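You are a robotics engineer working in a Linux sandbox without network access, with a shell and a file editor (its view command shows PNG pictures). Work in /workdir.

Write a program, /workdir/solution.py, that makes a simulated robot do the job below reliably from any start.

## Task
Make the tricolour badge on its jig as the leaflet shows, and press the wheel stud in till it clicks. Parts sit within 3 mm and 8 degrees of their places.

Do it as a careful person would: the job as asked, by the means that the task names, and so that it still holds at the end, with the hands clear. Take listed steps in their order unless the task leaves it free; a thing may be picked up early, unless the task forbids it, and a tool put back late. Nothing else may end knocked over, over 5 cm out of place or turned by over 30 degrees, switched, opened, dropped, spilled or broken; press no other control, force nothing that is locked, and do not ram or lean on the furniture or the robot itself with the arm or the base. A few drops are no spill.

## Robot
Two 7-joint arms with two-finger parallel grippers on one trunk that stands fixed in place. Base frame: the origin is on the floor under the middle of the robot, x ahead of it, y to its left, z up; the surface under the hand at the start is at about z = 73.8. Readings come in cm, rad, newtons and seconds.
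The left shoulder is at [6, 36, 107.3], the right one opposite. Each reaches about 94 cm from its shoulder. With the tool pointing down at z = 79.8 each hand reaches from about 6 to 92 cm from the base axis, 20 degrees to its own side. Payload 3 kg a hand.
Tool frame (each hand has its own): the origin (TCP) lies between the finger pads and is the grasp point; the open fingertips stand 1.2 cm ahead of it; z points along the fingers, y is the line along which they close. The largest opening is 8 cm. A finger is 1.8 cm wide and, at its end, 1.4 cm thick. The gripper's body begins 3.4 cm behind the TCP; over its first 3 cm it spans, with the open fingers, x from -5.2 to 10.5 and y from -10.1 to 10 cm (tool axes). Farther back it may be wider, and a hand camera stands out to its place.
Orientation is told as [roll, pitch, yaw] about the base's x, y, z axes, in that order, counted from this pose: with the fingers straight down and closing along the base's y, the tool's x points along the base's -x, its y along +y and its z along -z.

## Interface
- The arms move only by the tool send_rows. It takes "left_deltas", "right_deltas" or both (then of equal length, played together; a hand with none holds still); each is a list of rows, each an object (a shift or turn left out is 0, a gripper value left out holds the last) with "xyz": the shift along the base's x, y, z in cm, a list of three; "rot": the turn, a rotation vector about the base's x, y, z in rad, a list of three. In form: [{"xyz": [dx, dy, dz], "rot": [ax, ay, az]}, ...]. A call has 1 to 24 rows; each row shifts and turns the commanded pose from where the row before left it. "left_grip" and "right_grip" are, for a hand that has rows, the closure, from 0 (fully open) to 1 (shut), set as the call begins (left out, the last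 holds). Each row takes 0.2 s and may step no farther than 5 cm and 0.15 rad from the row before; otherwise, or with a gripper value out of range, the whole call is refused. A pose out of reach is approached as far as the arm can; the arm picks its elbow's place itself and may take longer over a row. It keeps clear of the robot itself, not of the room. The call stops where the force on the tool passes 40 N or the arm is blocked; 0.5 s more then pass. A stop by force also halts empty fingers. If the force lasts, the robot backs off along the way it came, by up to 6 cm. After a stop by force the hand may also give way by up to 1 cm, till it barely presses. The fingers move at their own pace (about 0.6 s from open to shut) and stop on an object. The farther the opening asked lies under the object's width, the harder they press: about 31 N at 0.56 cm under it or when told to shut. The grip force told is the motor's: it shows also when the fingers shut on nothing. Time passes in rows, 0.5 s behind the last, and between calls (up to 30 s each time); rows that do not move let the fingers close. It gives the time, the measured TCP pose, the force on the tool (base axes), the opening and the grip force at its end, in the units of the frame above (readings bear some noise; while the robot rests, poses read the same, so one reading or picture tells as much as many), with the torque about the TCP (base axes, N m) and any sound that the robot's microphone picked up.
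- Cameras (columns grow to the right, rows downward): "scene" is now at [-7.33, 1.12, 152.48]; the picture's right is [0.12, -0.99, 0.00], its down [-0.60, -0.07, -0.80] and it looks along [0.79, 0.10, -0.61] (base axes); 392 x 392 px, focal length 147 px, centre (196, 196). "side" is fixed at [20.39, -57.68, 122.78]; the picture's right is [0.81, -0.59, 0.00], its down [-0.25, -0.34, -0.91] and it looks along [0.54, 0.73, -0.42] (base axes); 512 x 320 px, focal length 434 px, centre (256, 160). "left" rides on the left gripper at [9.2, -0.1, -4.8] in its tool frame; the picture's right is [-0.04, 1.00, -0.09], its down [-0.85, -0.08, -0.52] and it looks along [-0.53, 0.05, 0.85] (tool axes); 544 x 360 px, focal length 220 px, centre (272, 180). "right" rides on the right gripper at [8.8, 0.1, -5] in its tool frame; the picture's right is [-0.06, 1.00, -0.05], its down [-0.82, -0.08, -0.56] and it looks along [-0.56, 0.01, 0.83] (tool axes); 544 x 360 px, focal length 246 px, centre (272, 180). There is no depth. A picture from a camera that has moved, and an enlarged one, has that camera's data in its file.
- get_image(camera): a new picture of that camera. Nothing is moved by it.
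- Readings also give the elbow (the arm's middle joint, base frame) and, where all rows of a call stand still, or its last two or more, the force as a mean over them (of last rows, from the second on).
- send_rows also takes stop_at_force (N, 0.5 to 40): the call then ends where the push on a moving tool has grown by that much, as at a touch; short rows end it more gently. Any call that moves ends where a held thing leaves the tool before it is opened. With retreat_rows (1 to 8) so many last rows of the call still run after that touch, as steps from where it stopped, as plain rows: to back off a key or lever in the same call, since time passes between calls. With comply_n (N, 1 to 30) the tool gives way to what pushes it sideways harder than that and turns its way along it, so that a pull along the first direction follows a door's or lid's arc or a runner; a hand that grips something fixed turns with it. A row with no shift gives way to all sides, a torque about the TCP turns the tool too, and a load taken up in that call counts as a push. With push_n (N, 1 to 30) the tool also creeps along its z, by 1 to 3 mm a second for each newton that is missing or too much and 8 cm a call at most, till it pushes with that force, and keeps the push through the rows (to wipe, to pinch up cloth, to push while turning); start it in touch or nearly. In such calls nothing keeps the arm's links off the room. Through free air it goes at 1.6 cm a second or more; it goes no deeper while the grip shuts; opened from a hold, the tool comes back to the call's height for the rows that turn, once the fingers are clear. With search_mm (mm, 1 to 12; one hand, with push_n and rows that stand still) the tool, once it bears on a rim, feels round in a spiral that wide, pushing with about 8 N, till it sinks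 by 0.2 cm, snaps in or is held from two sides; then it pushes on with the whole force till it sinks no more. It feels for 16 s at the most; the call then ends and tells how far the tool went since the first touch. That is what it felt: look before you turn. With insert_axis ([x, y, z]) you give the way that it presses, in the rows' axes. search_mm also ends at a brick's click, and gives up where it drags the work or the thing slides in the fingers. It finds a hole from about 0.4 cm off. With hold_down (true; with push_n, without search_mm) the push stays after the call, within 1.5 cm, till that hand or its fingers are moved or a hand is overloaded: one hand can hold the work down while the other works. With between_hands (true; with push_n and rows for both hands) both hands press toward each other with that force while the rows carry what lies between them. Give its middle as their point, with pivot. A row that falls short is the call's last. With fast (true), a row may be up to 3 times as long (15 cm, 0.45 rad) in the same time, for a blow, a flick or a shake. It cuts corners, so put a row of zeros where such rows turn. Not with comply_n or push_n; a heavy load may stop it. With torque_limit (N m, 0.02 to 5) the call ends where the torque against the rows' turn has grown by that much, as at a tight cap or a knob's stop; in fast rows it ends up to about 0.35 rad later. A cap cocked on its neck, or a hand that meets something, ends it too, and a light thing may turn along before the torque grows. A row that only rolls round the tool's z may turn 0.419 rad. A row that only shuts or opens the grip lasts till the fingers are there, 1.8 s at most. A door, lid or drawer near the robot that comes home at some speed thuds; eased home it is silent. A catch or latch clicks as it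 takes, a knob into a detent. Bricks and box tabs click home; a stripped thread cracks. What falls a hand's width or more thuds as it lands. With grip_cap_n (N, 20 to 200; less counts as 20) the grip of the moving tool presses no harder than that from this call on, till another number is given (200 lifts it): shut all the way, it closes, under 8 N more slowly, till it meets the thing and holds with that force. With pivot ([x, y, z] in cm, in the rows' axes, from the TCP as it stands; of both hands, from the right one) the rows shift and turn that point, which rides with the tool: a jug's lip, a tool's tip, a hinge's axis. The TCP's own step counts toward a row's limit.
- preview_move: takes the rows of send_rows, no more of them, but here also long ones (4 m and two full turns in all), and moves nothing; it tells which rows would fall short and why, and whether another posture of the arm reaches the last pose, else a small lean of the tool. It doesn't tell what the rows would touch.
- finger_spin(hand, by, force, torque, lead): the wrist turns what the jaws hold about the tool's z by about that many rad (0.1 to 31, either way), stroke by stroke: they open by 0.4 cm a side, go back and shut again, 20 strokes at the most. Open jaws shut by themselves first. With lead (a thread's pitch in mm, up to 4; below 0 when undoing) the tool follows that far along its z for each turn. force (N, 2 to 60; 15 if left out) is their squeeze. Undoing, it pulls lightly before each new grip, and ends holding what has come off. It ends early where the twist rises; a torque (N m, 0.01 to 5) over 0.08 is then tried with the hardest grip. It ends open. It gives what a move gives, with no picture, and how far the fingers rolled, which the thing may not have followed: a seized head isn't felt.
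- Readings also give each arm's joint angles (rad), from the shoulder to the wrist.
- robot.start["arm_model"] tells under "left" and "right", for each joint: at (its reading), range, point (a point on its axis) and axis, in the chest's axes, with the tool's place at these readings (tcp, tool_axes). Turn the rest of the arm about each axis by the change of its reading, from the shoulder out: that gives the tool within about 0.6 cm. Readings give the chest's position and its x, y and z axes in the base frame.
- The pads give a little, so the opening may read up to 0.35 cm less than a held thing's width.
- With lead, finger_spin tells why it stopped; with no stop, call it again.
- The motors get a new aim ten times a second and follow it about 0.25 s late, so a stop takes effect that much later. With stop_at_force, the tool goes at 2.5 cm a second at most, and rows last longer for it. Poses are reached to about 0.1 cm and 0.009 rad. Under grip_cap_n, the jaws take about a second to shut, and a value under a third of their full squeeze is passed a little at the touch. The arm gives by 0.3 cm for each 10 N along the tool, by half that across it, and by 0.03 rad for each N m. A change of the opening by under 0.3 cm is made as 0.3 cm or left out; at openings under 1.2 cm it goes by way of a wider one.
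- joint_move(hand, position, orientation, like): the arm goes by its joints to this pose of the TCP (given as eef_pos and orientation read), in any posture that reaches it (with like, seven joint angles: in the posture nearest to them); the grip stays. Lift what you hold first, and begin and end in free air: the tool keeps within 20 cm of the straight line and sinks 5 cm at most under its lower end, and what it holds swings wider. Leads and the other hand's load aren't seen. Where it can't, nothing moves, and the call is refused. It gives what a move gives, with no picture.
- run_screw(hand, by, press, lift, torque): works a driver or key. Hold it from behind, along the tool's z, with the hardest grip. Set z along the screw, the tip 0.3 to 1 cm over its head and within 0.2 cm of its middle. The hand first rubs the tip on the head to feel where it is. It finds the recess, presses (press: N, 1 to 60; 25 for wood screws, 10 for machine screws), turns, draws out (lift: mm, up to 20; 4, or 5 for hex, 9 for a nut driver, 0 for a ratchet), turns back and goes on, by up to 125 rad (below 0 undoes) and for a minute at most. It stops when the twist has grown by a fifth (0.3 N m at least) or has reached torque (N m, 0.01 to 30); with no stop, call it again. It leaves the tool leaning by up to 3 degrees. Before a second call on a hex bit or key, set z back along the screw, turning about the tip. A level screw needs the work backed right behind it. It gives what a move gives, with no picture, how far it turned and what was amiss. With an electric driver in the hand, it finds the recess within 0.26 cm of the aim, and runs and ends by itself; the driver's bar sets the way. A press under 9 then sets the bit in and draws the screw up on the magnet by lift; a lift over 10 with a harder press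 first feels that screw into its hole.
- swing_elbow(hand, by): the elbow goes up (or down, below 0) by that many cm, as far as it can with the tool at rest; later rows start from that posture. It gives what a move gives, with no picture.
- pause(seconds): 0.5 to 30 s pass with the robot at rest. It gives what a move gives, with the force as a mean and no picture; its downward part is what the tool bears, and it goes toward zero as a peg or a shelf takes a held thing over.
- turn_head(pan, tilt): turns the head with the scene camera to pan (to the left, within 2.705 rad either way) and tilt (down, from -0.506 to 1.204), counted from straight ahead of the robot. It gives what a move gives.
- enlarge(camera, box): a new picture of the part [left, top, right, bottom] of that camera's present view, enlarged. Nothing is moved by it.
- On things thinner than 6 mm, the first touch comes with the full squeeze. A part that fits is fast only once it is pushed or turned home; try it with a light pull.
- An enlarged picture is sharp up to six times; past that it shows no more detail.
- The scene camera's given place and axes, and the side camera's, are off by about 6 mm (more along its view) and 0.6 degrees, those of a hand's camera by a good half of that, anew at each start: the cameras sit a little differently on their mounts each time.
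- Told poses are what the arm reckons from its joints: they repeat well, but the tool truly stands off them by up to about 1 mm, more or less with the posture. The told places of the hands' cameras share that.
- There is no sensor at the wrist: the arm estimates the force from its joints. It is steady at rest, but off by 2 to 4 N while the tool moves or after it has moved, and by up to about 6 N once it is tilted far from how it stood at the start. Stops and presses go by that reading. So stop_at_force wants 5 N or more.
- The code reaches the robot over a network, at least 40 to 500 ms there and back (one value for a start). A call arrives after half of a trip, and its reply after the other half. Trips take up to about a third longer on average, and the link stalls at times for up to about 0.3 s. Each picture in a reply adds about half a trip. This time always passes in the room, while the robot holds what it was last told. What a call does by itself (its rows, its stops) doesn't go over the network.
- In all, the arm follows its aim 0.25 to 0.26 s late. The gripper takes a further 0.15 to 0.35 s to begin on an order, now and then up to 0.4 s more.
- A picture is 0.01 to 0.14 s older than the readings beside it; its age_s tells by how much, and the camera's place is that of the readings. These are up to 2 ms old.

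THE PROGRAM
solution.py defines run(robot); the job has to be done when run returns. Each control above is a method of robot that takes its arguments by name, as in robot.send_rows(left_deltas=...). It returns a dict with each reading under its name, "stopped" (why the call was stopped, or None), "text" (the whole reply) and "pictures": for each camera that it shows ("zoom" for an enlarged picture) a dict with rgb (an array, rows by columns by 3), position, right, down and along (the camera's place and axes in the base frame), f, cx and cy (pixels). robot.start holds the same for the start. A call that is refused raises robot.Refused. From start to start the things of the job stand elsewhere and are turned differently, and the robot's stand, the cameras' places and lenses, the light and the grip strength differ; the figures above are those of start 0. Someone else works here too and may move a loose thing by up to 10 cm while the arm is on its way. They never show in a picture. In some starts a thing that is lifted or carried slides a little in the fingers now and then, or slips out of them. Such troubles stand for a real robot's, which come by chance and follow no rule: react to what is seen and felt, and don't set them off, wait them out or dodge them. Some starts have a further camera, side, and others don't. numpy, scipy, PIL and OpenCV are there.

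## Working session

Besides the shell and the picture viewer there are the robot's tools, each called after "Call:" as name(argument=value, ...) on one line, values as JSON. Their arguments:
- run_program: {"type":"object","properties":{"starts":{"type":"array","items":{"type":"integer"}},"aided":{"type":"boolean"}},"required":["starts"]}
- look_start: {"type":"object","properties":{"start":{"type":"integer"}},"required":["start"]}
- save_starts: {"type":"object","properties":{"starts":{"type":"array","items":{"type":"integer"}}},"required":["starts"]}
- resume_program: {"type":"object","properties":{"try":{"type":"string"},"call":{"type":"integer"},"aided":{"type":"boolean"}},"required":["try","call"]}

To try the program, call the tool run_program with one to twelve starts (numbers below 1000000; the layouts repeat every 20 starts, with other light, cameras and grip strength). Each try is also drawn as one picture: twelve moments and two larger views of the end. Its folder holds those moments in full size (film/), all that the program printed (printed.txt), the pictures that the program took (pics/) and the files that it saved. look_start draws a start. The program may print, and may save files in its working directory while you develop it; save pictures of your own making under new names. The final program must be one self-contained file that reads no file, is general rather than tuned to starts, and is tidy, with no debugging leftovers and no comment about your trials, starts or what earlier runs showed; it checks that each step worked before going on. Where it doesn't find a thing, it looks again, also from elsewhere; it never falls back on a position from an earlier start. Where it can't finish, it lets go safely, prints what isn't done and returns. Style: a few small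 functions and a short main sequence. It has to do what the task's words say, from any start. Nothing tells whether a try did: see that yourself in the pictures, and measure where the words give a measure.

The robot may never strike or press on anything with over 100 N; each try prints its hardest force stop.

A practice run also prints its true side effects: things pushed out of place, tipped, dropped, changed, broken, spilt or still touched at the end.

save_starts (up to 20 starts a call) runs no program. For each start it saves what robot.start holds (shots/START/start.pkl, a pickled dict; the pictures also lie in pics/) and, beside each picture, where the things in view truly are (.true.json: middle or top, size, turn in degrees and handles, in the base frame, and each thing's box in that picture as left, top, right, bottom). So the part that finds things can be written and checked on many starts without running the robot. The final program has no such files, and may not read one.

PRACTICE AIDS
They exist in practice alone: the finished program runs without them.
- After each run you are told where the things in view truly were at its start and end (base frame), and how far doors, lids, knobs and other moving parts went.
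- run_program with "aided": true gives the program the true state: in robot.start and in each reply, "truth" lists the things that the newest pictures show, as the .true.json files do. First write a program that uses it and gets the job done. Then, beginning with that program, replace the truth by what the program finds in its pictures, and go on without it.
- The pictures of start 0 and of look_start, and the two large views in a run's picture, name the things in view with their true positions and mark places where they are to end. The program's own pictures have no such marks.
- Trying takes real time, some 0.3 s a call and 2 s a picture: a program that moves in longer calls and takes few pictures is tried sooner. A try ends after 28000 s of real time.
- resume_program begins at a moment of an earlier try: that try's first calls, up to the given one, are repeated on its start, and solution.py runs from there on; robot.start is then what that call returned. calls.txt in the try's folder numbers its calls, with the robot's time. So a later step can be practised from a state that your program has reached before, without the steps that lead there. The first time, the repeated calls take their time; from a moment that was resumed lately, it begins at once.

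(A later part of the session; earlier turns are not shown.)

```bash
cd /workdir && ls && cat build.sh && wc -l src/*.py && cat src/f_job.py
```

```text
build.sh
dev
pics
runs
shots
solution.py
src
start0
#!/bin/sh
# usage: build.sh [dev [drop]]
cd /workdir; cat src/*.py > solution.py
if [ "$1" = dev ]; then (echo; cat dev/draw.py dev/debug.py) >> solution.py; fi
if [ "$2" = drop ]; then cat dev/drop.py >> solution.py; fi
python -c "import solution"
  169 src/a_geometry.py
  233 src/b_shapes.py
  286 src/c_vision.py
  205 src/d_arm.py
  246 src/e_bench.py
  441 src/f_job.py
 1580 total
# ---------------------------------------------------------------- planning

SPARE = 1.0  # by how much the fingers are opened wider than a part, where there is room
ENTRY = 0.85  # how far above its goal a part touches nothing yet
SNAG = 5  # the cost of a grip that may catch on something; such a grip seats nothing
Plan = namedtuple("Plan", "cost arm grip goal")


def snags(relief, tool, width, spare, bite):
    """Whether the fingers, down as far as they get, may catch on something else as they close."""
    depth = min(relief.clearance(tool, hand_points(width + spare)), bite) - 0.03
    return any(relief.clearance(shifted(x, y) @ tool, hand_points(width)) < depth for x, y in rectangle(-0.2, 0.2, -0.2, 0.2))


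def crowding(relief, part, start, arm, grip):
    """How tight it is round the fingers at a grip, infinite if the arm would meet something, and the spare to come with."""
    tool = raised(start @ grip.frame, part.bite + np.clip(-relief.clearance(start, part.shape.vertices), 0, 0.25))
    if relief.clearance(arm.knuckle(tool), KNUCKLE) >= 0:
        for cost, spare, margin in ((0, SPARE, 0.8), (0.5, SPARE, 0.4), (2, 0.6, 0.3), (3.5, 0.55, 0.12)):
            if relief.clearance(tool, hand_points(grip.width + spare, margin)) >= 0:
                return cost + SNAG * snags(relief, tool, grip.width, spare, part.bite), spare
    return np.inf, SPARE


def plans(bench, relief, part, start, goals, grips, count):
    """The easiest ways, that many at most, to take a part from its start to one of the goals."""
    picks = [(grip.cost + arm.strain(start @ grip.frame) + part.times_tried(start @ grip.frame), arm, grip)
             for grip in grips if part.times_tried(start @ grip.frame) < 4 for arm in bench.arms]
    found = []
    for cost, arm, grip in sorted(picks, key=cost_of):
        if cost >= (found[-1].cost if len(found) == count else np.inf):
            break
        cost += crowding(relief, part, start, arm, grip)[0]
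        yaw, places = arm.coordinates(start @ grip.frame)[5], [goal @ grip.frame for goal in goals if cost < np.inf]
        costs = [cost + arm.strain(place) + 0.2 * abs(arm.coordinates(place)[5] - yaw) + 0.6 * part.times_tried(place) for place in places]
        for k in np.argsort(costs):
            if costs[k] < np.inf and relief.clearance(places[k], hand_points(grip.width + 0.3)) > -0.03:
                found = sorted(found + [Plan(costs[k], arm, grip, goals[k])], key=cost_of)[:count]
                break
    return found


def cost_of(option):
    return option[0]


def seating_plans(bench, relief, part, start, count):
    grips, seats = [grip for grip in part.grips if grip.fine], bench.free_seats(part)
    found = [plan._replace(cost=plan.cost + 0.7 * rank) for rank, release in enumerate(part.releases)
             for plan in plans(bench, relief, part, start, [seat @ release for seat in seats], grips, count)]
    return sorted(found, key=cost_of)[:count]


def resting_places(bench, relief, part, attitude):
    """Poses in that attitude, turned every way, just above a bare place."""
    spot, lying = free_spot(bench, relief), attitude @ pose(-part.shape.middle)
    lift = 0.1 + part.bite - apply(lying, part.shape.vertices)[:, 2].min()
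    return [spot @ turn @ raised(lying, lift) for turn in headings(30)]


def detour_plans(bench, relief, part):
    """Ways to lay the part down where it can be taken afresh and brought to its seat."""
    rests = resting_places(bench, relief, part, part.attitudes[0])
    onward = [(plan.cost, rest) for rest in rests for plan in seating_plans(bench, relief, part, rest, 1)]
    if not onward:
        raise Setback("no hand can get at its seat")
    rests = [rest for _, rest in sorted(onward, key=cost_of)]
    for goals in (rests[:4], rests[4:]):
        yield from plans(bench, relief, part, part.pose, goals, part.grips, 10)


def overturning_plans(bench, relief, part):
    """Ways to let a part that lies on its face go from a level hand, tipped well past its edge."""
    spot = raised(free_spot(bench, relief), 6.2)
    tools = [spot @ turn @ DOWN @ turned(y=90 * DEG) for turn in headings(30)]
    options = [plans(bench, relief, part, part.pose, [tool @ inverse(grip.frame) for tool in tools], [grip], 1)
               for grip in part.back_grips if (tools[0] @ inverse(grip.frame))[2, 2] > 0.3]
    yield from sorted(itertools.chain(*options), key=lambda plan: plan.cost - 12 * plan.goal[2, 2])[:20]


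def clearing_plans(bench, relief, part):
    """Ways to bring the part into the open as it lies."""
    rests = resting_places(bench, relief, part, pose(-part.pose[:3, 3]) @ part.pose)
    yield from plans(bench, relief, part, part.pose, rests, part.grips + part.back_grips, 10)


def blocker(bench, part):
    """The loose part, if there is one, that alone keeps the fingers from this one."""
    for other in [None] + bench.loose_parts():
        if any(clearing_plans(bench, bench.relief(part, other), part)):
            return other
    return None


def first_reachable(bench, part, options):
    for plan in options:
        give_way(bench, plan.arm)
        pick, place = part.pose @ plan.grip.frame, plan.goal @ plan.grip.frame
        if plan.arm.reaches(raised(pick, 7), pick, raised(place, 5), place):
            part.tried += [pick, place]
            return plan
    return None


# ---------------------------------------------------------------- handling


def pick(bench, part, plan):
    """Looks at the part from close by and grips it, if the plan still suits how it lies."""
    arm, grip, planned = plan.arm, plan.grip, part.pose
    above = raised(planned @ grip.frame, 5)
    travel(bench, arm, above)
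    if distance(arm.tool, above) > 1:
        raise Setback("the arm doesn't get there")
    arm.set_gap(grip.width + SPARE)
    if not measure(bench, arm, part, planned, 1.0) or distance(planned, part.pose) > 1:
        raise Setback("it isn't where it was")
    tool = part.pose @ grip.frame
    tightness, spare = crowding(bench.relief(part), part, part.pose, arm, grip)
    if grip.cost + arm.strain(tool) + tightness > plan.cost + 2.5 or (not grip.fine and part.apart(planned, part.pose) > 0.5):
        return False
    if spare < SPARE:
        arm.set_gap(grip.width + spare)
    upward = unit(UP - tool[2, 1] * tool[:3, 1])
    arm.move(pose(3 * upward) @ tool, shift=1.5)
    arm.touch(tool)
    if distance(arm.tool, tool) > 0.3 + part.bite:
        raise Setback("the fingers don't get down to it")
    arm.set_gap(0)
    if abs(arm.gap - grip.width) > (0.45 if grip.fine else 0.5 * grip.width):
        raise Setback("the fingers didn't get it")
    arm.load, arm.held = part, inverse(arm.tool) @ part.pose
    arm.move(pose(1.5 * upward) @ arm.tool, shift=0.6)
    return True


def look_at_jig(bench, arm, part):
    """A view of the part and the jig's hub. A bare jig has few marks there, so a free hand takes in its rests too."""
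    hub = apply(bench.jig.pose, box(-5.5 if bench.joined or arm.load else -12, 4.5, -4.5, 4.5, 0, 2).reshape(-1, 3))
    return arm.look(np.r_[hub, apply(part.pose, part.shape.vertices)], 0.5)


def check_jig(bench, arm, view, part):
    """Measures the jig behind the part, and the part's host. A camera that looks nearly level goes by the host alone."""
    jig, host, view = bench.jig, part.host, view.behind(standing([part]))
    hole = host and follow(host.shape, host.pose, view, 0.6, host.outlines, slack=NEARLY_LEVEL, lying=False)
    if hole is not None and view.camera[2, 2] > -0.4:
        seen = pose((hole - host.pose)[:3, 3]) @ jig.pose
    else:
        seen = follow(jig.shape, jig.pose, view, 1.0, jig.attitudes, slack=NEARLY_LEVEL, lying=False)
    if seen is None:
        whole = arm.look(apply(jig.pose, jig.shape.vertices), 1, standing([part]))
        seen = follow(jig.shape, jig.pose, whole, 1.0, jig.attitudes, slack=NEARLY_LEVEL, lying=False)
    if not bench.note(jig, seen):
        raise Setback("the jig isn't where it was")
    if host:
        bench.note(host, hole)


def check_back(bench, view):
    """Notes a turn of the back within the play of its slot, as long as enough of it shows."""
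    if bench.back in bench.joined and sum(part.pleated for part in bench.joined) < 2:
        view = view.behind(standing(bench.parts, bench.back))
        frame, score = fit_pose(bench.back.shape, bench.back.pose, view, np.geomspace(0.3, 0.04, 9), SLIDING)
        if score > FOUND and abs(step_between(bench.back.pose, frame)[5]) > 1.7 * DEG:
            bench.note(bench.back, frame)
            bench.set_joined(bench.back, True)


def check_hold(bench, arm):
    """Measures how the load sits in the fingers and, in the same picture, where the jig is."""
    part = arm.load
    part.pose = arm.tool @ arm.held
    view = look_at_jig(bench, arm, part)
    swung = [arm.tool @ turned(y=a * DEG) @ arm.held @ turn for a in range(-40, 41, 4) for turn in headings(4, -8, 9)]
    seen = follow(part.shape, part.pose, view.behind(standing([part.host] if part.host else [])), 1.0,
                  [pose(-frame[:3, 3]) @ frame for frame in swung], lying=False)
    if not bench.note(part, seen):
        raise Setback("it doesn't show in the fingers")
    arm.held = inverse(arm.tool) @ part.pose
    if view.eye[2] > bench.seats(part)[0][2, 3] + 4:
        check_jig(bench, arm, view, part)


def line_up(bench, arm, goal):
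    """Brings the load above its goal, which is given in the jig's frame. Returns the tool's pose for that goal."""
    def tool_at(height):
        return arm.carrying_to(raised(bench.play(arm.load) @ bench.jig.pose @ goal, height))

    for _ in range(5):
        arm.move(raised(arm.tool, max(tool_at(ENTRY)[2, 3] - arm.tool[2, 3], 0)), tool_at(ENTRY + 1.2), tool_at(ENTRY + 0.3), shift=1.0)
        arm.settle(tool_at(ENTRY + 0.3))
        check_hold(bench, arm)
        if arm.load.apart(arm.load.pose, tool_at(ENTRY + 0.3) @ arm.held) < 0.3:
            return tool_at(0)
    raise Setback("it keeps shifting")


def insert(bench, arm, release):
    """Lowers the load onto its pin or into its hole, trying a little beside it if it stays on the rim.

    Once it is in its host, it draws that to the badge's axis.
    """
    part, tool = arm.load, arm.carrying_to(raised(release, arm.load.onward))
    travel(bench, arm, raised(tool, max(2.5, 5.5 + bench.seats(part)[0][2, 3] - (tool @ arm.mount)[2, 3])))
    goal = inverse(bench.jig.pose) @ raised(release, part.onward)
    check_hold(bench, arm)
    for offset in 0.12 * np.array([(0, 0), (-1, 0), (1, 0), (-2, 0), (0, 1), (0, -1), (2, 0)]):
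        tool = line_up(bench, arm, pose(offset @ unit((goal @ inverse(arm.held))[:3, :2].T * [1, 1, 0])) @ goal)
        arm.creep(tool, ENTRY)
        check_hold(bench, arm)
        miss = apply(part.pose - bench.jig.pose @ goal, part.anchor)
        if miss[2] < 0.24 and np.hypot(*miss[:2]) < 0.8:
            if part.host:
                arm.creep(raised(inverse(bench.play(part)) @ tool, -part.onward), part.onward)
            return
    raise Setback("it doesn't go in")


def lay_down(bench, arm, goal):
    travel(bench, arm, raised(arm.carrying_to(goal), 2))
    arm.touch(arm.carrying_to(goal))


def let_go(arm):
    if arm.load:
        arm.load.pose, arm.load = arm.tool @ arm.held, None
    arm.set_gap(arm.gap + 0.6)
    arm.move(raised(arm.tool, 1.2), raised(arm.tool, 5), shift=0.8)


def sighting(bench, part, side):
    """Looks at a part on the jig from one side.

    Returns how well that view tells each direction, the anchor's miss weighted by that, and the turn off the seat.
    """
    viewpoint = bench.jig.pose @ shifted(-4, side, 8.5) @ DOWN
    arm = handier(bench, viewpoint)
    travel(bench, arm, viewpoint)
    view = look_at_jig(bench, arm, part)
    fits = (follow(part.shape, guess, view, 1.0, part.attitudes) for guess in (bench.nearest_seat(part), part.pose))
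    if not any(bench.note(part, frame) for frame in fits):
        raise Setback("it isn't where it was put")
    check_jig(bench, arm, view, part)
    check_back(bench, view)
    seat = bench.nearest_seat(part)
    ray = unit(apply(seat, part.anchor) - view.eye)
    trust = np.eye(3) - 0.98 * np.outer(ray, ray)
    return trust, trust @ apply(part.pose - seat, part.anchor), step_between(seat, part.pose)[3:]


def on_seat(bench, part):
    """Looks from two sides whether the part lies on a seat; the stud may still stand proud of it by its catch."""
    if distance(part.pose, bench.nearest_seat(part)) > 2:
        return False
    trusts, misses, turns = zip(*(sighting(bench, part, side) for side in (-5, 5)))
    miss, turn = np.linalg.solve(sum(trusts), sum(misses)), np.mean(turns, 0)
    swing = np.linalg.norm(np.cross(turn, part.shape.middle - part.anchor))
    if max(np.hypot(*miss[:2]), miss[2], swing) > (0.37 if part is bench.stud else 0.27) or max(abs(turn)) > 7 * DEG:
        return False
    has_play = part.host or any(other.host is part for other in bench.parts)
    settled = pose(part.anchor, turns[1] * UP) @ pose(np.negative(part.anchor))
    part.pose = shifted(*miss[:2] * bool(has_play)) @ bench.nearest_seat(part) @ settled
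    return True


def fingertip_poses(bench, point, leans):
    """Arms and tool poses that set the shut fingertips on a point, the easiest first."""
    options = [(grip.cost + arm.strain(grip.frame), arm, grip.frame)
               for heading in range(0, 180, 15) for grip in pinches(point, heading, 0, leans=leans) for arm in bench.arms]
    return [(arm, tool) for cost, arm, tool in sorted(options, key=cost_of) if cost < np.inf]


def way_out(relief, part, open_place):
    """A short slide where the part has most room, by preference toward the open place."""
    middle = part.middle()
    core = middle + 0.7 * (apply(part.pose, part.shape.points) - middle)
    least = min(relief.clearance(np.eye(4), core), 0) - 0.3

    def room(way):
        return next((k - 0.5 for k in range(1, 12) if relief.clearance(pose(k * way), core) < least), 11)

    inward = unit(open_place - middle)
    best = max(level(arc(1, np.arange(0, 360, 5) * DEG), 0), key=lambda way: room(way) * (2 + way @ inward))
    return best * min(room(best), 4)


def drag(bench, part):
    """Slides a part out of a tight place under the fingertips."""
    relief, own = bench.relief(part), Relief(0, standing([part]))
    slide = pose(way_out(relief, part, free_spot(bench, relief)[:3, 3]))
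    fingertips = lattice(0.1, (-0.6, 0.6), (-0.6, 0.6), (0, 0))
    points = part.middle() + sorted(np.unique(lattice(0.5, (-4, 4), (-4, 4), (0, 0)), axis=0), key=np.linalg.norm)
    for point in points[own.under(points) > 0]:
        for arm, tool in fingertip_poses(bench, point - UP * own.clearance(pose(point), fingertips), LEANS):
            if any(relief.clearance(p, hand_points(0)) < -0.1 for p in arm.path(tool, slide @ tool, 1, 1)):
                continue
            give_way(bench, arm)
            if arm.reaches(raised(tool, 7), tool, slide @ tool):
                travel(bench, arm, raised(tool, 5))
                arm.set_gap(0)
                arm.touch(tool)
                arm.send([{}] * 8, push_n=5)
                arm.send(arm.rows([slide @ arm.tool], 0.5, 0.14), push_n=5, stop_at_force=14)
                part.pose = pose((arm.tool - tool)[:3, 3]) @ part.pose
                arm.move(raised(arm.tool, 5))
                return
    raise Setback("no hand can get at it")


def lay_aside(bench, part, *planners):
    """Lays a part down elsewhere by the first plan that will do; without one it is slid out."""
    relief = bench.relief(part)
    plan = first_reachable(bench, part, (plan for planner in planners for plan in planner(bench, relief, part)))
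    if not plan:
        drag(bench, part)
        look_afresh(bench, part)
    elif pick(bench, part, plan):
        lay_down(bench, plan.arm, plan.goal)
        let_go(plan.arm)
        find(bench, part)


def make_room(bench, part):
    """Lays aside what is in the way of a part, or else the part itself."""
    other = blocker(bench, part)
    if other:
        find(bench, other)
    if other and other is blocker(bench, part):
        lay_aside(bench, other, clearing_plans)
    else:
        lay_aside(bench, part, detour_plans, overturning_plans, clearing_plans)


def move_part(bench, part):
    """Takes a part to its seat, if that can be done with one grip, and otherwise makes room for it."""
    relief = bench.relief(part)
    plan = first_reachable(bench, part, [plan for plan in seating_plans(bench, relief, part, part.pose, 10)
                                         if crowding(relief, part, part.pose, plan.arm, plan.grip)[0] < SNAG])
    if not plan:
        make_room(bench, part)
    elif pick(bench, part, plan):
        insert(bench, plan.arm, plan.goal)
        let_go(plan.arm)


def free_hands(bench):
    """Lays down what is still held, and takes the hands off the work."""
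    for arm in bench.arms:
        if arm.load:
            arm.set_gap(0)
        if arm.load and arm.gap > 0.2:
            relief = bench.relief(arm.load)
            goal = free_spot(bench, relief) @ DOWN @ arm.held
            lay_down(bench, arm, raised(goal, 0.3 - relief.clearance(goal, arm.load.shape.vertices)))
        if arm.load or arm.tool[2, 3] < bench.table + 12:
            let_go(arm)


def press(bench):
    """Presses the stud with the shut fingertips, harder and harder. Tells whether it clicked."""
    relief = bench.relief(bench.stud)
    arm, tool = max(fingertip_poses(bench, apply(bench.stud.pose, (0, 0, 0.8)), LEANS[:3]),
                    key=lambda option: (relief.clearance(option[1], hand_points(0)) > 0.5, option[1][2, 2] < -0.999))
    travel(bench, arm, raised(tool, 3))
    arm.set_gap(0)
    arm.move(raised(tool, 0.3), shift=1.0)
    free, heard = arm.push, ""
    for _ in range(20):
        clicked = "snap" in heard or "click" in heard
        if clicked or arm.push - free > 32:
            break
        arm.move(raised(arm.tool, -0.2), shift=0.1)
        heard = arm.reading["text"].partition("heard")[2]
    arm.move(raised(arm.tool, 4), shift=0.6)
    return clicked


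def look_afresh(bench, part):
    """Frees the hands, then finds the jig, the boards near the part, and the part."""
    free_hands(bench)
    find(bench, bench.jig)
    bench.set_table(bench.table)
    for board in bench.boards:
        if board.spans(part.pose, margin=12):
            with suppress(Setback):
                find(bench, board)
    find(bench, part)


def install(bench, part):
    """Gets the part onto its seat, and the stud home as well. Tells whether it was there already."""
    lost, blind = part.pose is None, 0
    for attempt in range(20):
        try:
            if lost:
                look_afresh(bench, part)
                lost = False
            if not on_seat(bench, part):
                move_part(bench, part)
            elif part is not bench.stud or press(bench):
                return attempt == 0
        except Setback as setback:
            print(f"{part.name}: {setback}")
            blind, lost = blind + lost, True
            if blind == 3:
                break
    raise Setback(f"the {part.name} isn't in its place")


def build_layer(bench, layer):
    """Installs parts that lie side by side, going round till each has been seen in place since the last was handled."""
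    sound = 0
    for part in 5 * layer:
        bench.set_joined(part, False)
        sound = sound + 1 if install(bench, part) else 1
        bench.set_joined(part, True)
        if sound == len(layer):
            return
    raise Setback(f"the {layer[0].name} and its neighbours don't stay in their places")


def withdraw(bench):
    for _ in range(3):
        with suppress(Setback):
            free_hands(bench)
            give_way(bench)
            return
    print("Not done: the hands aren't back home.")


def run(robot):
    bench = Bench(robot)
    try:
        survey(bench)
        for layer in bench.layers:
            build_layer(bench, layer)
        print("The badge is made and its stud has clicked in.")
    except Setback as setback:
        print(f"Not done: {setback}.")
    withdraw(bench)
```

```bash
cd /workdir && cat src/d_arm.py src/e_bench.py
```

```text
# ---------------------------------------------------------------- room to move


class Setback(Exception):
    """A step didn't work; it may be tried again."""


class Relief:
    """The height of the table and of what stands on it, from (shape, pose) pairs."""
    CORNER, CELL, SIZE = np.array([15.0, -80.0]), 0.1, np.array([1100, 1600])

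    def __init__(self, table, bodies):
        triangles = np.concatenate([apply(frame, shape.triangles) for shape, frame in bodies])
        self.heights = paint(np.full(self.SIZE[::-1], table, np.float32),
                             (triangles[..., :2] - self.CORNER) / self.CELL, triangles[..., 2].max(1))

    def under(self, points):
        columns, rows = np.clip(np.rint((points[:, :2] - self.CORNER) / self.CELL).astype(int), 0, self.SIZE - 1).T
        return self.heights[rows, columns]

    def clearance(self, frame, points):
        """How far the points, given in that frame, stay above it."""
        points = apply(frame, points)
        return (points[:, 2] - self.under(points)).min()


def lattice(step, *spans):
    """Points on the faces of a box."""
    points = np.stack(np.meshgrid(*(np.linspace(a, b, 2 + int((b - a) / step)) for a, b in spans)), -1).reshape(-1, 3)
    return points[(points[:, :, None] == np.array(spans)).any((1, 2))]


HAND_BODY = np.concatenate([lattice(0.9, *spans) for spans in (
    ((-1.8, 1.8), (-10.3, 10.3), (-5, -3.2)), ((-2.6, 2.6), (-10.5, 10.5), (-7, -5)),
    ((-3.4, 3.4), (-10.5, 10.5), (-10, -7)), ((-5.4, -2.5), (-2.3, 2.3), (-9, -3.6)),
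    ((3.4, 8), (-0.8, 0.8), (-9, -6)), ((8, 10.9), (-2.2, 2.2), (-7, -4.1)),
    ((8, 12.8), (-2.2, 2.2), (-9, -6)), ((-5.5, 5.5), (-5.5, 5.5), (-26, -10.5)))])
KNUCKLE = lattice(0.9, (-5.5, 5.5), (-5.5, 5.5), (-5, 0))  # the lower half of the joint at the forearm's end
KNUCKLE_BEHIND, KNUCKLE_BESIDE = 20.7, 8.8  # its place, from the TCP and from the tool's axis


@lru_cache(None)
def hand_points(gap, margin=0.0):
    """Points on the hand in the tool frame, with a margin round the fingers."""
    finger = np.concatenate([lattice(0.25, (-x - margin, x + margin), (y0, y1 + margin), z) for x, y0, y1, z in (
        (0.66, 0, 1.44, (1.1, 1.2)), (0.9, 0, 1.44, (-0.6, 0.9)), (1.0, 0.8, 1.9, (-1.6, -1.0)), (1.05, 1.3, 2.55, (-3, -1.9)))])
    finger[:, 1] += gap / 2
    return np.concatenate([finger, finger * [1, -1, 1], HAND_BODY])


# ---------------------------------------------------------------- arms


class Arm:
    """One arm with its gripper and its camera. Its load is the part in its fingers, at held in the tool frame."""

    def __init__(self, robot, name):
        self.robot, self.name, self.reading = robot, name, robot.start
        model = robot.start["arm_model"][name]
        self.shoulder = np.add(robot.start["chest position"], model["point"][0])
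        self.mid_roll = np.mean(model["range"][6])
        self.home = pose((44, 1.1 * self.shoulder[1], self.shoulder[2])) @ DOWN
        self.lens = robot.start["pictures"][name]
        self.mount = inverse(self.tool) @ camera_pose(self.lens)
        self.correction = np.eye(4)
        self.load, self.held = None, None

    @property
    def tool(self):
        turn = Rotation.from_euler("xyz", self.reading[self.name + "_orientation"])
        return pose(self.reading[self.name + "_eef_pos"], turn.as_rotvec()) @ DOWN

    @property
    def gap(self):
        return self.reading[self.name + "_finger_gap"]

    @property
    def push(self):
        return self.reading[self.name + "_ft_force"][2]

    def carrying_to(self, frame):
        """The tool pose that brings the load to that pose."""
        return frame @ inverse(self.held)

    def easy_yaw(self, frame):
        return np.arctan2(*(frame[:2, 3] - self.shoulder[:2])[::-1]) - self.mid_roll

    def coordinates(self, frame):
        """A tool pose as position, lean and yaw, the yaw counted within the wrist's range."""
        x, y, z = frame[:3, 2]
        lean = unit(np.array([y, -x, 0])) * np.arctan2(np.hypot(x, y), -z)
        upright = turned(*-lean) @ frame @ DOWN
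        yaw = self.easy_yaw(frame) + wrap(np.arctan2(upright[1, 0], upright[0, 0]) - self.easy_yaw(frame))
        return np.r_[frame[:3, 3], lean[:2], yaw]

    def knuckle(self, frame):
        """About where the knuckle is at a tool pose, with the forearm pointing steeply down."""
        wrist, axis = apply(frame, -KNUCKLE_BEHIND * UP), frame[:3, 2]
        ahead = unit((wrist - self.shoulder) * [1, 1, 0])
        hinge = unit(np.cross(ahead - 2 * UP, axis))
        return pose(wrist + KNUCKLE_BESIDE * np.cross(hinge, axis) * np.sign(hinge @ np.cross(UP, ahead)))

    def strain(self, frame):
        """How awkward a tool pose is; infinite where it is out of reach."""
        to_wrist = apply(frame, -KNUCKLE_BEHIND * UP) - self.shoulder
        along = to_wrist @ frame[:3, 2]
        stretch = np.hypot(along, np.sqrt(to_wrist @ to_wrist - along ** 2) - KNUCKLE_BESIDE)
        roll = abs(self.coordinates(frame)[5] - self.easy_yaw(frame))
        return max(stretch - 67, 0) / 4 + (roll / 2.7) ** 4 if stretch < 71.3 and roll < 2.8 else np.inf

    def path(self, start, goal, shift, turn):
        """Poses from start to goal, at most shift cm and turn rad apart."""
        a, b = self.coordinates(start), self.coordinates(goal)
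        count = 1 + int(max(np.linalg.norm((b - a)[:3]) / shift, (np.linalg.norm((b - a)[3:5]) + abs(b - a)[5]) / turn))
        return [pose(c[:3], (*c[3:5], 0)) @ turned(z=c[5]) @ DOWN for c in np.linspace(a, b, count + 1)]

    def rows(self, goals, shift, turn):
        """Rows through the goals, with a row at rest at each corner."""
        poses = [p for start, goal in zip([self.tool, *goals], goals) for p in self.path(start, goal, shift, turn)]
        steps = [step_between(a, b) for a, b in zip(poses, poses[1:])]
        return [{"xyz": step[:3].tolist(), "rot": step[3:].tolist()} for step in steps]

    def reaches(self, *goals):
        try:
            reply = self.robot.preview_move(**{self.name + "_deltas": self.rows(goals, 60, 1.4)})
        except self.robot.Refused:
            return False
        return "fall short" not in reply["text"]

    def command(self, control, **arguments):
        """Runs a control that moves the arm, and returns why it was stopped, if it was."""
        try:
            self.reading = control(**arguments)
        except self.robot.Refused as refusal:
            raise Setback(refusal) from None
        return self.reading["stopped"]

    def send(self, rows, **options):
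        return self.command(self.robot.send_rows, **{self.name + "_deltas": rows}, **options)

    def move(self, *goals, shift=3.0):
        rows = self.rows(goals, shift, 0.14)
        for first in range(0, len(rows), 24):
            if self.send(rows[first:first + 24]):
                raise Setback(self.reading["stopped"])

    def settle(self, goal):
        """Makes up for what a move has missed."""
        for _ in range(3):
            if distance(self.tool, goal) > 0.15:
                self.move(goal, shift=0.15)

    def feel(self, goal, shift, force=8):
        """Moves slowly to the goal, or till the tool meets that force; tells whether it got there."""
        return not self.send(self.rows([goal], shift, 0.14)[:24], stop_at_force=force)

    def touch(self, goal, doubt=0.7):
        """Goes to the goal or till it rests on something; the last doubt cm very slowly, since that may be hard."""
        back = unit((self.tool - goal)[:3, 3])
        if self.feel(pose(doubt * back) @ goal, 0.2):
            free = self.push
            for left in np.arange(0, doubt - 0.1, 0.22)[::-1]:
                if self.push - free < 5:
                    self.move(pose(left * back) @ goal, shift=0.07)

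    def creep(self, goal, height):
        """Feels its way down to the goal from that height, in stages that each make up for the last one's miss."""
        return all(self.feel(raised(goal, z), 0.12) for z in np.linspace(height, 0, 2 + int(height / 0.3)))

    def park(self, height):
        """Goes home by way of that height, and brings the elbow back upright."""
        self.move(raised(self.tool, max(height - self.tool[2, 3], 0)), self.home, shift=4.5)
        if abs(self.reading[self.name + "_elbow"][1] - self.shoulder[1]) > 10:
            self.command(self.robot.joint_move, hand=self.name, position=self.home[:3, 3].tolist(), orientation=[0, 0, 0],
                         like=[0, -0.5, 0, 2.6, 0, 1.1, 0])

    def set_gap(self, gap):
        self.send([{}], grip_cap_n=20, **{self.name + "_grip": float(np.clip(1 - gap / 8, 0, 1))})

    def look(self, points, margin, blockers=()):
        """A view enlarged to the points and margin cm round them."""
        whole = View(self.lens, inverse(camera_pose(self.lens)) @ self.tool @ self.mount @ self.correction)
        pixels = np.clip(whole.project(points), 0, whole.size)
        share = (np.ptp(pixels, axis=0) + 2 * margin * whole.scale(points.mean(0))) / whole.size
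        size = whole.size * np.clip(share.max(), 1 / 6, 1)
        corner = np.clip((pixels.min(0) + pixels.max(0) - size) / 2, 0, whole.size - size)
        reply = self.robot.enlarge(camera=self.name, box=[int(round(v)) for v in (*corner, *(corner + size))])
        return View(reply["pictures"]["zoom"], self.correction, [(fingers_shape(self.gap), self.tool), *blockers])

    def calibrate(self):
        """Finds where the camera really sits, from how it sees the open fingers."""
        self.set_gap(8)
        fingers = fingers_shape(self.gap)
        for yaw in (0, 0.5, -0.5):
            self.move(self.home @ turned(z=yaw), shift=4.5)
            view = self.look(apply(self.tool, fingers.vertices[fingers.vertices[:, 2] > -1]), 1.5)
            view.blockers = []
            guesses = [self.tool @ shifted(0.5 * k, 0, -0.3 * k) for k in range(-4, 5)]
            seen, score = max(good_fits(fingers, guesses, view, 1.5, 0.3, UNTURNED), key=score_of)
            if score > CONFIRMED:
                self.correction = inverse(view.camera) @ self.tool @ inverse(seen) @ view.camera
                return
        raise Setback(f"the {self.name} camera doesn't show its fingers")


# ---------------------------------------------------------------- what stands where


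def standing(things, *but):
    """(shape, pose) pairs of the things whose pose is known."""
    return [(thing.shape, thing.pose) for thing in things if thing not in but and thing.pose is not None]


class Bench:
    """The two arms, and what is known about the things on the table. Joined parts keep their offset from their seat."""

    def __init__(self, robot):
        self.arms = [Arm(robot, name) for name in ("left", "right")]
        self.table = 73.8
        facing = headings(3, -90, 90)
        self.jig = Thing("jig", jig_shape(), "walnut", facing)
        self.boards = [Thing("rosette board", rosette_board_shape(), "wood", facing, level=1.5),
                       Thing("tail board", tail_board_shape(), "wood", facing, level=0.9)]
        self.layers = badge_layers(self.jig)
        self.parts = list(itertools.chain(*self.layers))
        self.back, self.stud = self.parts[0], self.parts[-1]
        self.scenery, self.joined = [], {}

    def loose_parts(self):
        return [part for part in self.parts if part not in self.joined]

    def relief(self, *but):
        return Relief(self.table, self.scenery + standing([self.jig, *self.boards, *self.loose_parts()], *but))

    def seats(self, part):
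        seats = [part.support.pose @ seat for seat in part.seats]
        if part.rest is None:
            return seats
        x, y, _ = apply(inverse(seats[0]) @ self.jig.pose, part.rest)
        return [seats[0] @ turned(z=np.arctan(y / x))]

    def free_seats(self, part):
        taken = [other.pose for other in self.joined if other.name == part.name]
        return [seat for seat in self.seats(part) if all(part.apart(seat, frame) > 2 for frame in taken)]

    def nearest_seat(self, part):
        return min(self.free_seats(part), key=lambda seat: part.apart(seat, part.pose))

    def is_taken(self, thing, frame):
        """Whether a look-alike of the thing is known to be at that pose."""
        if thing not in self.parts:
            middle = frame @ pose(thing.shape.middle)
            return any(other.spans(middle) for other in (self.jig, *self.boards) if other is not thing)
        twins = standing([part for part in self.parts if part.name == thing.name], thing)
        return any(thing.apart(frame, twin) < 1 for _, twin in twins)

    def note(self, thing, frame):
        """Keeps a pose that was seen, if any, and tells whether there was one. What lies on the thing moves along."""
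        if frame is None or self.is_taken(thing, frame):
            return False
        if thing in self.boards:
            frame[2, 3] = self.table
            for part in self.loose_parts():
                if thing.spans(part.pose):
                    part.pose = frame @ inverse(thing.pose) @ part.pose
        elif thing in self.joined:
            self.joined[thing] = inverse(self.seats(thing)[0]) @ frame
        elif thing is self.stud:
            x, y, _ = (-UP if thing.pose is None or abs(frame[2, 2]) < 0.7 else thing.pose[:3, 0]) @ frame[:3, :3]
            frame = frame @ turned(z=np.arctan2(y, x))
        thing.pose = frame
        for part, offset in self.joined.items():
            part.pose = self.seats(part)[0] @ offset
        return True

    def set_table(self, height):
        """Keeps the table's height, and sets the jig and the boards on it."""
        self.table = height
        self.note(self.jig, raised(self.jig.pose, height + JIG_HEIGHT - self.jig.pose[2, 3]))
        for _, frame in standing(self.boards):
            frame[2, 3] = height

    def set_joined(self, part, joined):
        """A joined part counts as a piece of the jig. Pleated parts keep some play, so they only cover it."""
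        if joined:
            self.joined[part] = inverse(self.seats(part)[0]) @ part.pose
        else:
            self.joined.pop(part, None)
        solids, covers = jig_shape().solids, []
        for piece in self.joined:
            offset = inverse(self.jig.pose) @ piece.pose
            (covers if piece.pleated else solids).extend(apply(offset, solid) for solid in piece.shape.solids)
        self.jig.shape = Shape(solids, covers=covers)

    def play(self, part):
        """The shift from the badge's axis to the hole in the part's host."""
        return shifted(*(part.host.pose - part.support.pose)[:2, 3]) if part.host else np.eye(4)


def travel(bench, arm, goal):
    """Takes the hand and its load to the goal, over all that stands between."""
    give_way(bench, arm)
    part = arm.load
    relief, points = bench.relief(part), hand_points(round(arm.gap, 1), 1.0)
    if part:
        load = apply(arm.held, part.shape.points[::5])
        points = np.concatenate([points, load + unit(load - load.mean(0)) * [1, 1, 0]])
    start = arm.tool
    needed = max(p[2, 3] - relief.clearance(p, points) for p in arm.path(start, goal, 0.7, 0.06))
    top = max(needed + (1.2 if part else 3.0), min(start[2, 3], goal[2, 3]))
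    corners = [raised(end, top - end[2, 3]) for end in (start, goal) if top > end[2, 3] + 0.2]
    arm.move(*corners, goal, shift=2.5 if part else 4.0)


def give_way(bench, busy=None):
    """Parks every arm but the busy one."""
    for arm in bench.arms:
        if arm is not busy and distance(arm.tool, arm.home) > 3:
            arm.park(bench.table + 16)


def handier(bench, goal):
    return min(bench.arms, key=lambda arm: min(arm.strain(goal), 9) + distance(arm.tool, goal) / 30)


def look_out(bench, focus, yaw=0.0):
    """A wide view of a place on the table, and the arm that takes it."""
    place = pose((*focus[:2], bench.table), (0, 0, yaw))
    goal = place @ shifted(-9, 0, 26) @ DOWN
    arm = min(bench.arms, key=lambda arm: distance(arm.home, goal))
    give_way(bench, arm)
    arm.move(raised(arm.tool, max(bench.table + 16 - arm.tool[2, 3], 0)), goal, shift=4.5)
    return arm, arm.look(apply(place, level(arc(24, np.arange(8) * 45 * DEG), 0)), 0, bench.scenery)


def grounded(bench, part, frame, view):
    """Shifts a fit along the line of sight so that the part rests on what is under it; None for one in mid-air."""
    shape, relief = part.shape, bench.relief(part)
    points, middle = apply(frame, shape.points), apply(frame, shape.middle)
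    floor, nearer = relief.under(points), (view.eye - middle) / (view.eye - middle)[2]
    if (points[:, 2] - floor).min() > 2.5:
        return None
    sunk = floor[0] + shape.middle[2] - middle[2]
    flat_bottom = shape.vertices[:, 2].min() > -0.01
    if flat_bottom and frame[2, 2] > ABOUT_LEVEL and np.ptp(floor) < 0.05 and -0.6 < sunk < 1.2:
        return fit_pose(shape, pose(sunk * nearer) @ levelled(shape, frame), view, slack=SLIDING)[0]
    sunk = Relief(bench.table, standing([bench.jig, *bench.boards])).under(points).min() - points[:, 2].min()
    return pose(np.clip(sunk - 0.1, 0, 1) * nearer) @ frame


def measure(bench, arm, thing, guess, radius, tumbled=()):
    """Looks closely for a thing within that radius of a guess, and tells whether it is there."""
    view = arm.look(apply(guess, thing.shape.vertices), radius, standing(bench.parts if thing in bench.boards else []))
    frame = follow(thing.shape, guess, view, radius, thing.attitudes, *tumbled, slack=thing.slack)
    if frame is None or not has_its_hue(thing, frame, view):
        return False
    return bench.note(thing, grounded(bench, thing, frame, view) if thing in bench.parts else frame)


def candidates(bench, wide, thing, least):
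    """Rough poses where a wide view is at least that much like the thing."""
    rivals = bench.parts if thing in bench.parts else [bench.jig, *bench.boards]
    return propose(thing, wide, standing(rivals, thing), bench.table, least)


def find(bench, thing):
    """Looks for a thing where it was, then from more and more places."""
    centre = np.array([66.0, 1.0]) if bench.jig.pose is None else bench.jig.middle()[:2]
    places = [centre + step for step in ((0, 0), (0, 20), (0, -20), (-16, 0), (-8, 36), (-8, -36))]
    if thing.pose is not None:
        places.insert(0, thing.middle()[:2])
    for yaw, focus in itertools.product((0, 0.6), places):
        arm, wide = look_out(bench, focus, -yaw * np.sign(focus[1]))
        if focus is places[0] and thing.pose is not None and measure(bench, arm, thing, thing.pose, 3, thing.tumbled):
            return
        near = [guess for guess in candidates(bench, wide, thing, FAINT / 3)
                if np.linalg.norm(apply(guess, thing.shape.middle)[:2] - focus) < 22]
        if any(measure(bench, arm, thing, guess, 1.8, thing.tumbled) for guess in near[:3]):
            return
    raise Setback(f"the {thing.name} is nowhere to be seen")


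def leaflet_in(wide, bench):
    """The leaning leaflet as an obstacle. Its foot is the line behind the jig where much white begins."""
    places, rgb, sight = from_above(wide, [], bench.table + 0.3)
    white = places[likeness(rgb, "white") * sight > 0.5]

    def band(line, near, far):
        x, y, _ = apply(inverse(line), white).T
        return y[(near < x) & (x < far) & (abs(y) < 40)]

    hub = shifted(*bench.jig.pose[:2, 3], bench.table)
    lines = [hub @ turn @ shifted(x) for turn in headings(1, -20, 21) for x in np.arange(5, 26, MAP_CELL)]
    foot = max(lines, key=lambda line: len(band(line, 0, 1)) - len(band(line, -2, 0)))
    if len(band(foot, 0, 1)) * MAP_CELL ** 2 < 12:
        return []
    slabs = [box(0.53 * z - 0.2, 19.3, -21.5, 21.5, z, z + 0.5) for z in np.arange(0, 26.5, 0.5)]
    return [(Shape(slabs, 9), foot @ shifted(y=np.median(band(foot, 0, 1))))]


def trays_in(wide, bench):
    """Large blue patches as obstacles."""
    places, rgb, sight = from_above(wide, [], bench.table)
    patches = cv2.findContours((likeness(rgb, "teal") * sight > 0.5).astype(np.uint8), cv2.RETR_EXTERNAL, cv2.CHAIN_APPROX_SIMPLE)[0]
    hulls = [cv2.convexHull(patch)[:, 0] for patch in patches if cv2.contourArea(patch) * MAP_CELL ** 2 > 50]
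    return [(Shape([prism(places[hull[:, 1], hull[:, 0], :2], 0, 7.5)], 9), shifted(z=bench.table)) for hull in hulls]


def free_spot(bench, relief):
    """A bare place on the table in front of the jig."""
    ground = lattice(0.5, (-7, 7), (-7, 7), (0, 0.1))
    spots = [pose((bench.jig.middle()[0] - x, y, bench.table)) for x in (20, 24) for y in (0, -8, 8, -16, 16, -24, 24)]
    return max(spots, key=lambda spot: min(relief.clearance(spot, ground), -0.1))


def feel_table(bench):
    """Measures the table's height with the fingertips."""
    tool = free_spot(bench, bench.relief()) @ DOWN @ shifted(z=-FINGERTIP)
    arm = handier(bench, tool)
    travel(bench, arm, raised(tool, 3))
    arm.touch(raised(tool, -1), doubt=2)
    tip = arm.tool[2, 3] - FINGERTIP
    if abs(tip - bench.table) < 0.8:
        bench.set_table(tip)
    arm.move(raised(tool, 4))


def survey(bench):
    """Calibrates the cameras, finds the jig and what lies on either side of it, and feels for the table."""
    for arm in bench.arms:
        arm.calibrate()
    find(bench, bench.jig)
    bench.set_table(bench.jig.pose[2, 3] - JIG_HEIGHT)
    arm, wide = look_out(bench, bench.jig.pose[:2, 3] + [3, 0])
    bench.scenery += leaflet_in(wide, bench)
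    for side in (-19, 19):
        arm, wide = look_out(bench, bench.jig.middle() + [0, side, 0])
        bench.scenery += trays_in(wide, bench)
        beyond = Shape([box(-30, 40, *sorted((0.2 * side, -4 * side)), -2, -1.9)], 9)
        wide = wide.behind([(beyond, pose(bench.jig.middle()))])
        for thing in bench.boards + bench.parts:
            for guess in itertools.islice(candidates(bench, wide, thing, 1.1 * FAINT), 3 * (thing.pose is None)):
                if measure(bench, arm, thing, guess, 1.8):
                    break
    for thing in bench.boards + bench.parts:
        if thing.pose is None:
            with suppress(Setback):
                find(bench, thing)
    feel_table(bench)
```

```bash
cd /workdir && python dev/brief.py 032 'NONE|NOTSEAT|!! [^D]|i\(.*i\(|Error|PRESS F|DRAG|OVERT|limit|none' | cut -c1-220
```

```text
== 032_start85
== 032_start86
PLAN none back
[155] orange tail left c0.16 #49:0.7 !! it isn't where it was #50:0.59 #51:0.56 #52:0.73
PLAN none wheel stud
== 032_start87
PLAN none back
[156] orange tail left c1.53 #49:0.59 i(-1.07,21.97,-.44|12,144|j.67) i(.02,.05,.14|6,0|j.33) S(.14,.09|0,1|j.44) OK S(.03,-.01|1,1|j.44) OK S(.08,.14|1,1|j.42) OK jm
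PLAN none wheel stud
== 032_start88
PLAN none back
PLAN none fan jm
[207] fan right c1.22 #83:0.63 [218]the held thing left the tool; the commanded pose i !! the held thing left the tool; the comman #84:0.47 #85:0.66 #86:0.42 #87:0.51
PLAN none fan
[233] DRAG fan c0 #88:0.48 #89:0.65 #90:0.43
PLAN none wheel stud
[400] wheel stud right c9.78 #150:0.67 [411]the held thing left the tool; the commanded pose i !! the held thing left the tool; the comman #151:0.47 #152:0.62 #153:0.55
[450] wheel stud right c3.80 #156:0.72 !! the fingers don't get down to it #157:0.49 #158:0.64 #159:0.7
== 032_start89
PLAN none back
[64] back right c0.73 #17:0.51 [82]stop i(.01,.04,.40|2,-0|j.66) [89]stop i(.02,.03,.43|1,-0|j.67) i(-.08,.08,.47|0,-0|j.66) [104]stop #34:0.44 i(.22,.06,.46|7,0|j.7) [110]stop #38:0.43 i(.05,.18,.56|2,0|j.68) #40:0.44 #
PLAN none white tail
[275] fan right c1.09 #102:0.62 [285]the held thing left the tool; the commanded pose i !! the held thing left the tool; the comman #103:0.54 #104:0.67 #105:0.42 jm
PLAN none wheel stud
== 032_start91
PLAN none back
PLAN none wheel stud
== 032_start92
PLAN none back
PLAN none wheel stud
== 032_start93
PLAN none orange tail
PLAN none wheel stud
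== 032_start95
PLAN none back
PLAN none orange tail
== 032_start96
[210] fan right c0.95 #89:0.66 i(.01,.06,.52|4,0|j.58) [236]stop i(-.01,.12,.57|4,-0|j.51) i(.10,-.08,.22|4,-0|j.52) S(.06,-.02|0,0|j.5) OK S(.03,-.02|0,-1|j.48) OK S(.06,.00|0,-0|j.47) OK
[287] small rosette right c0.31 #129:0.7 [298]the held thing left the tool; the commanded pose i !! the held thing left the tool; the comman #130:0.52 #131:0.62 #132NONE(small rosette 0.2) #133:0.62
== 032_start97
== 032_start98
[93] white tail right c1.25 #37:0.7 i(.12,.10,.38|5,-0|j.64) i(.13,.00,.37|5,0|j.63) i(-.12,-.01,.22|6,0|j.53) S(.10,.12|0,-0|j.52) OK
```

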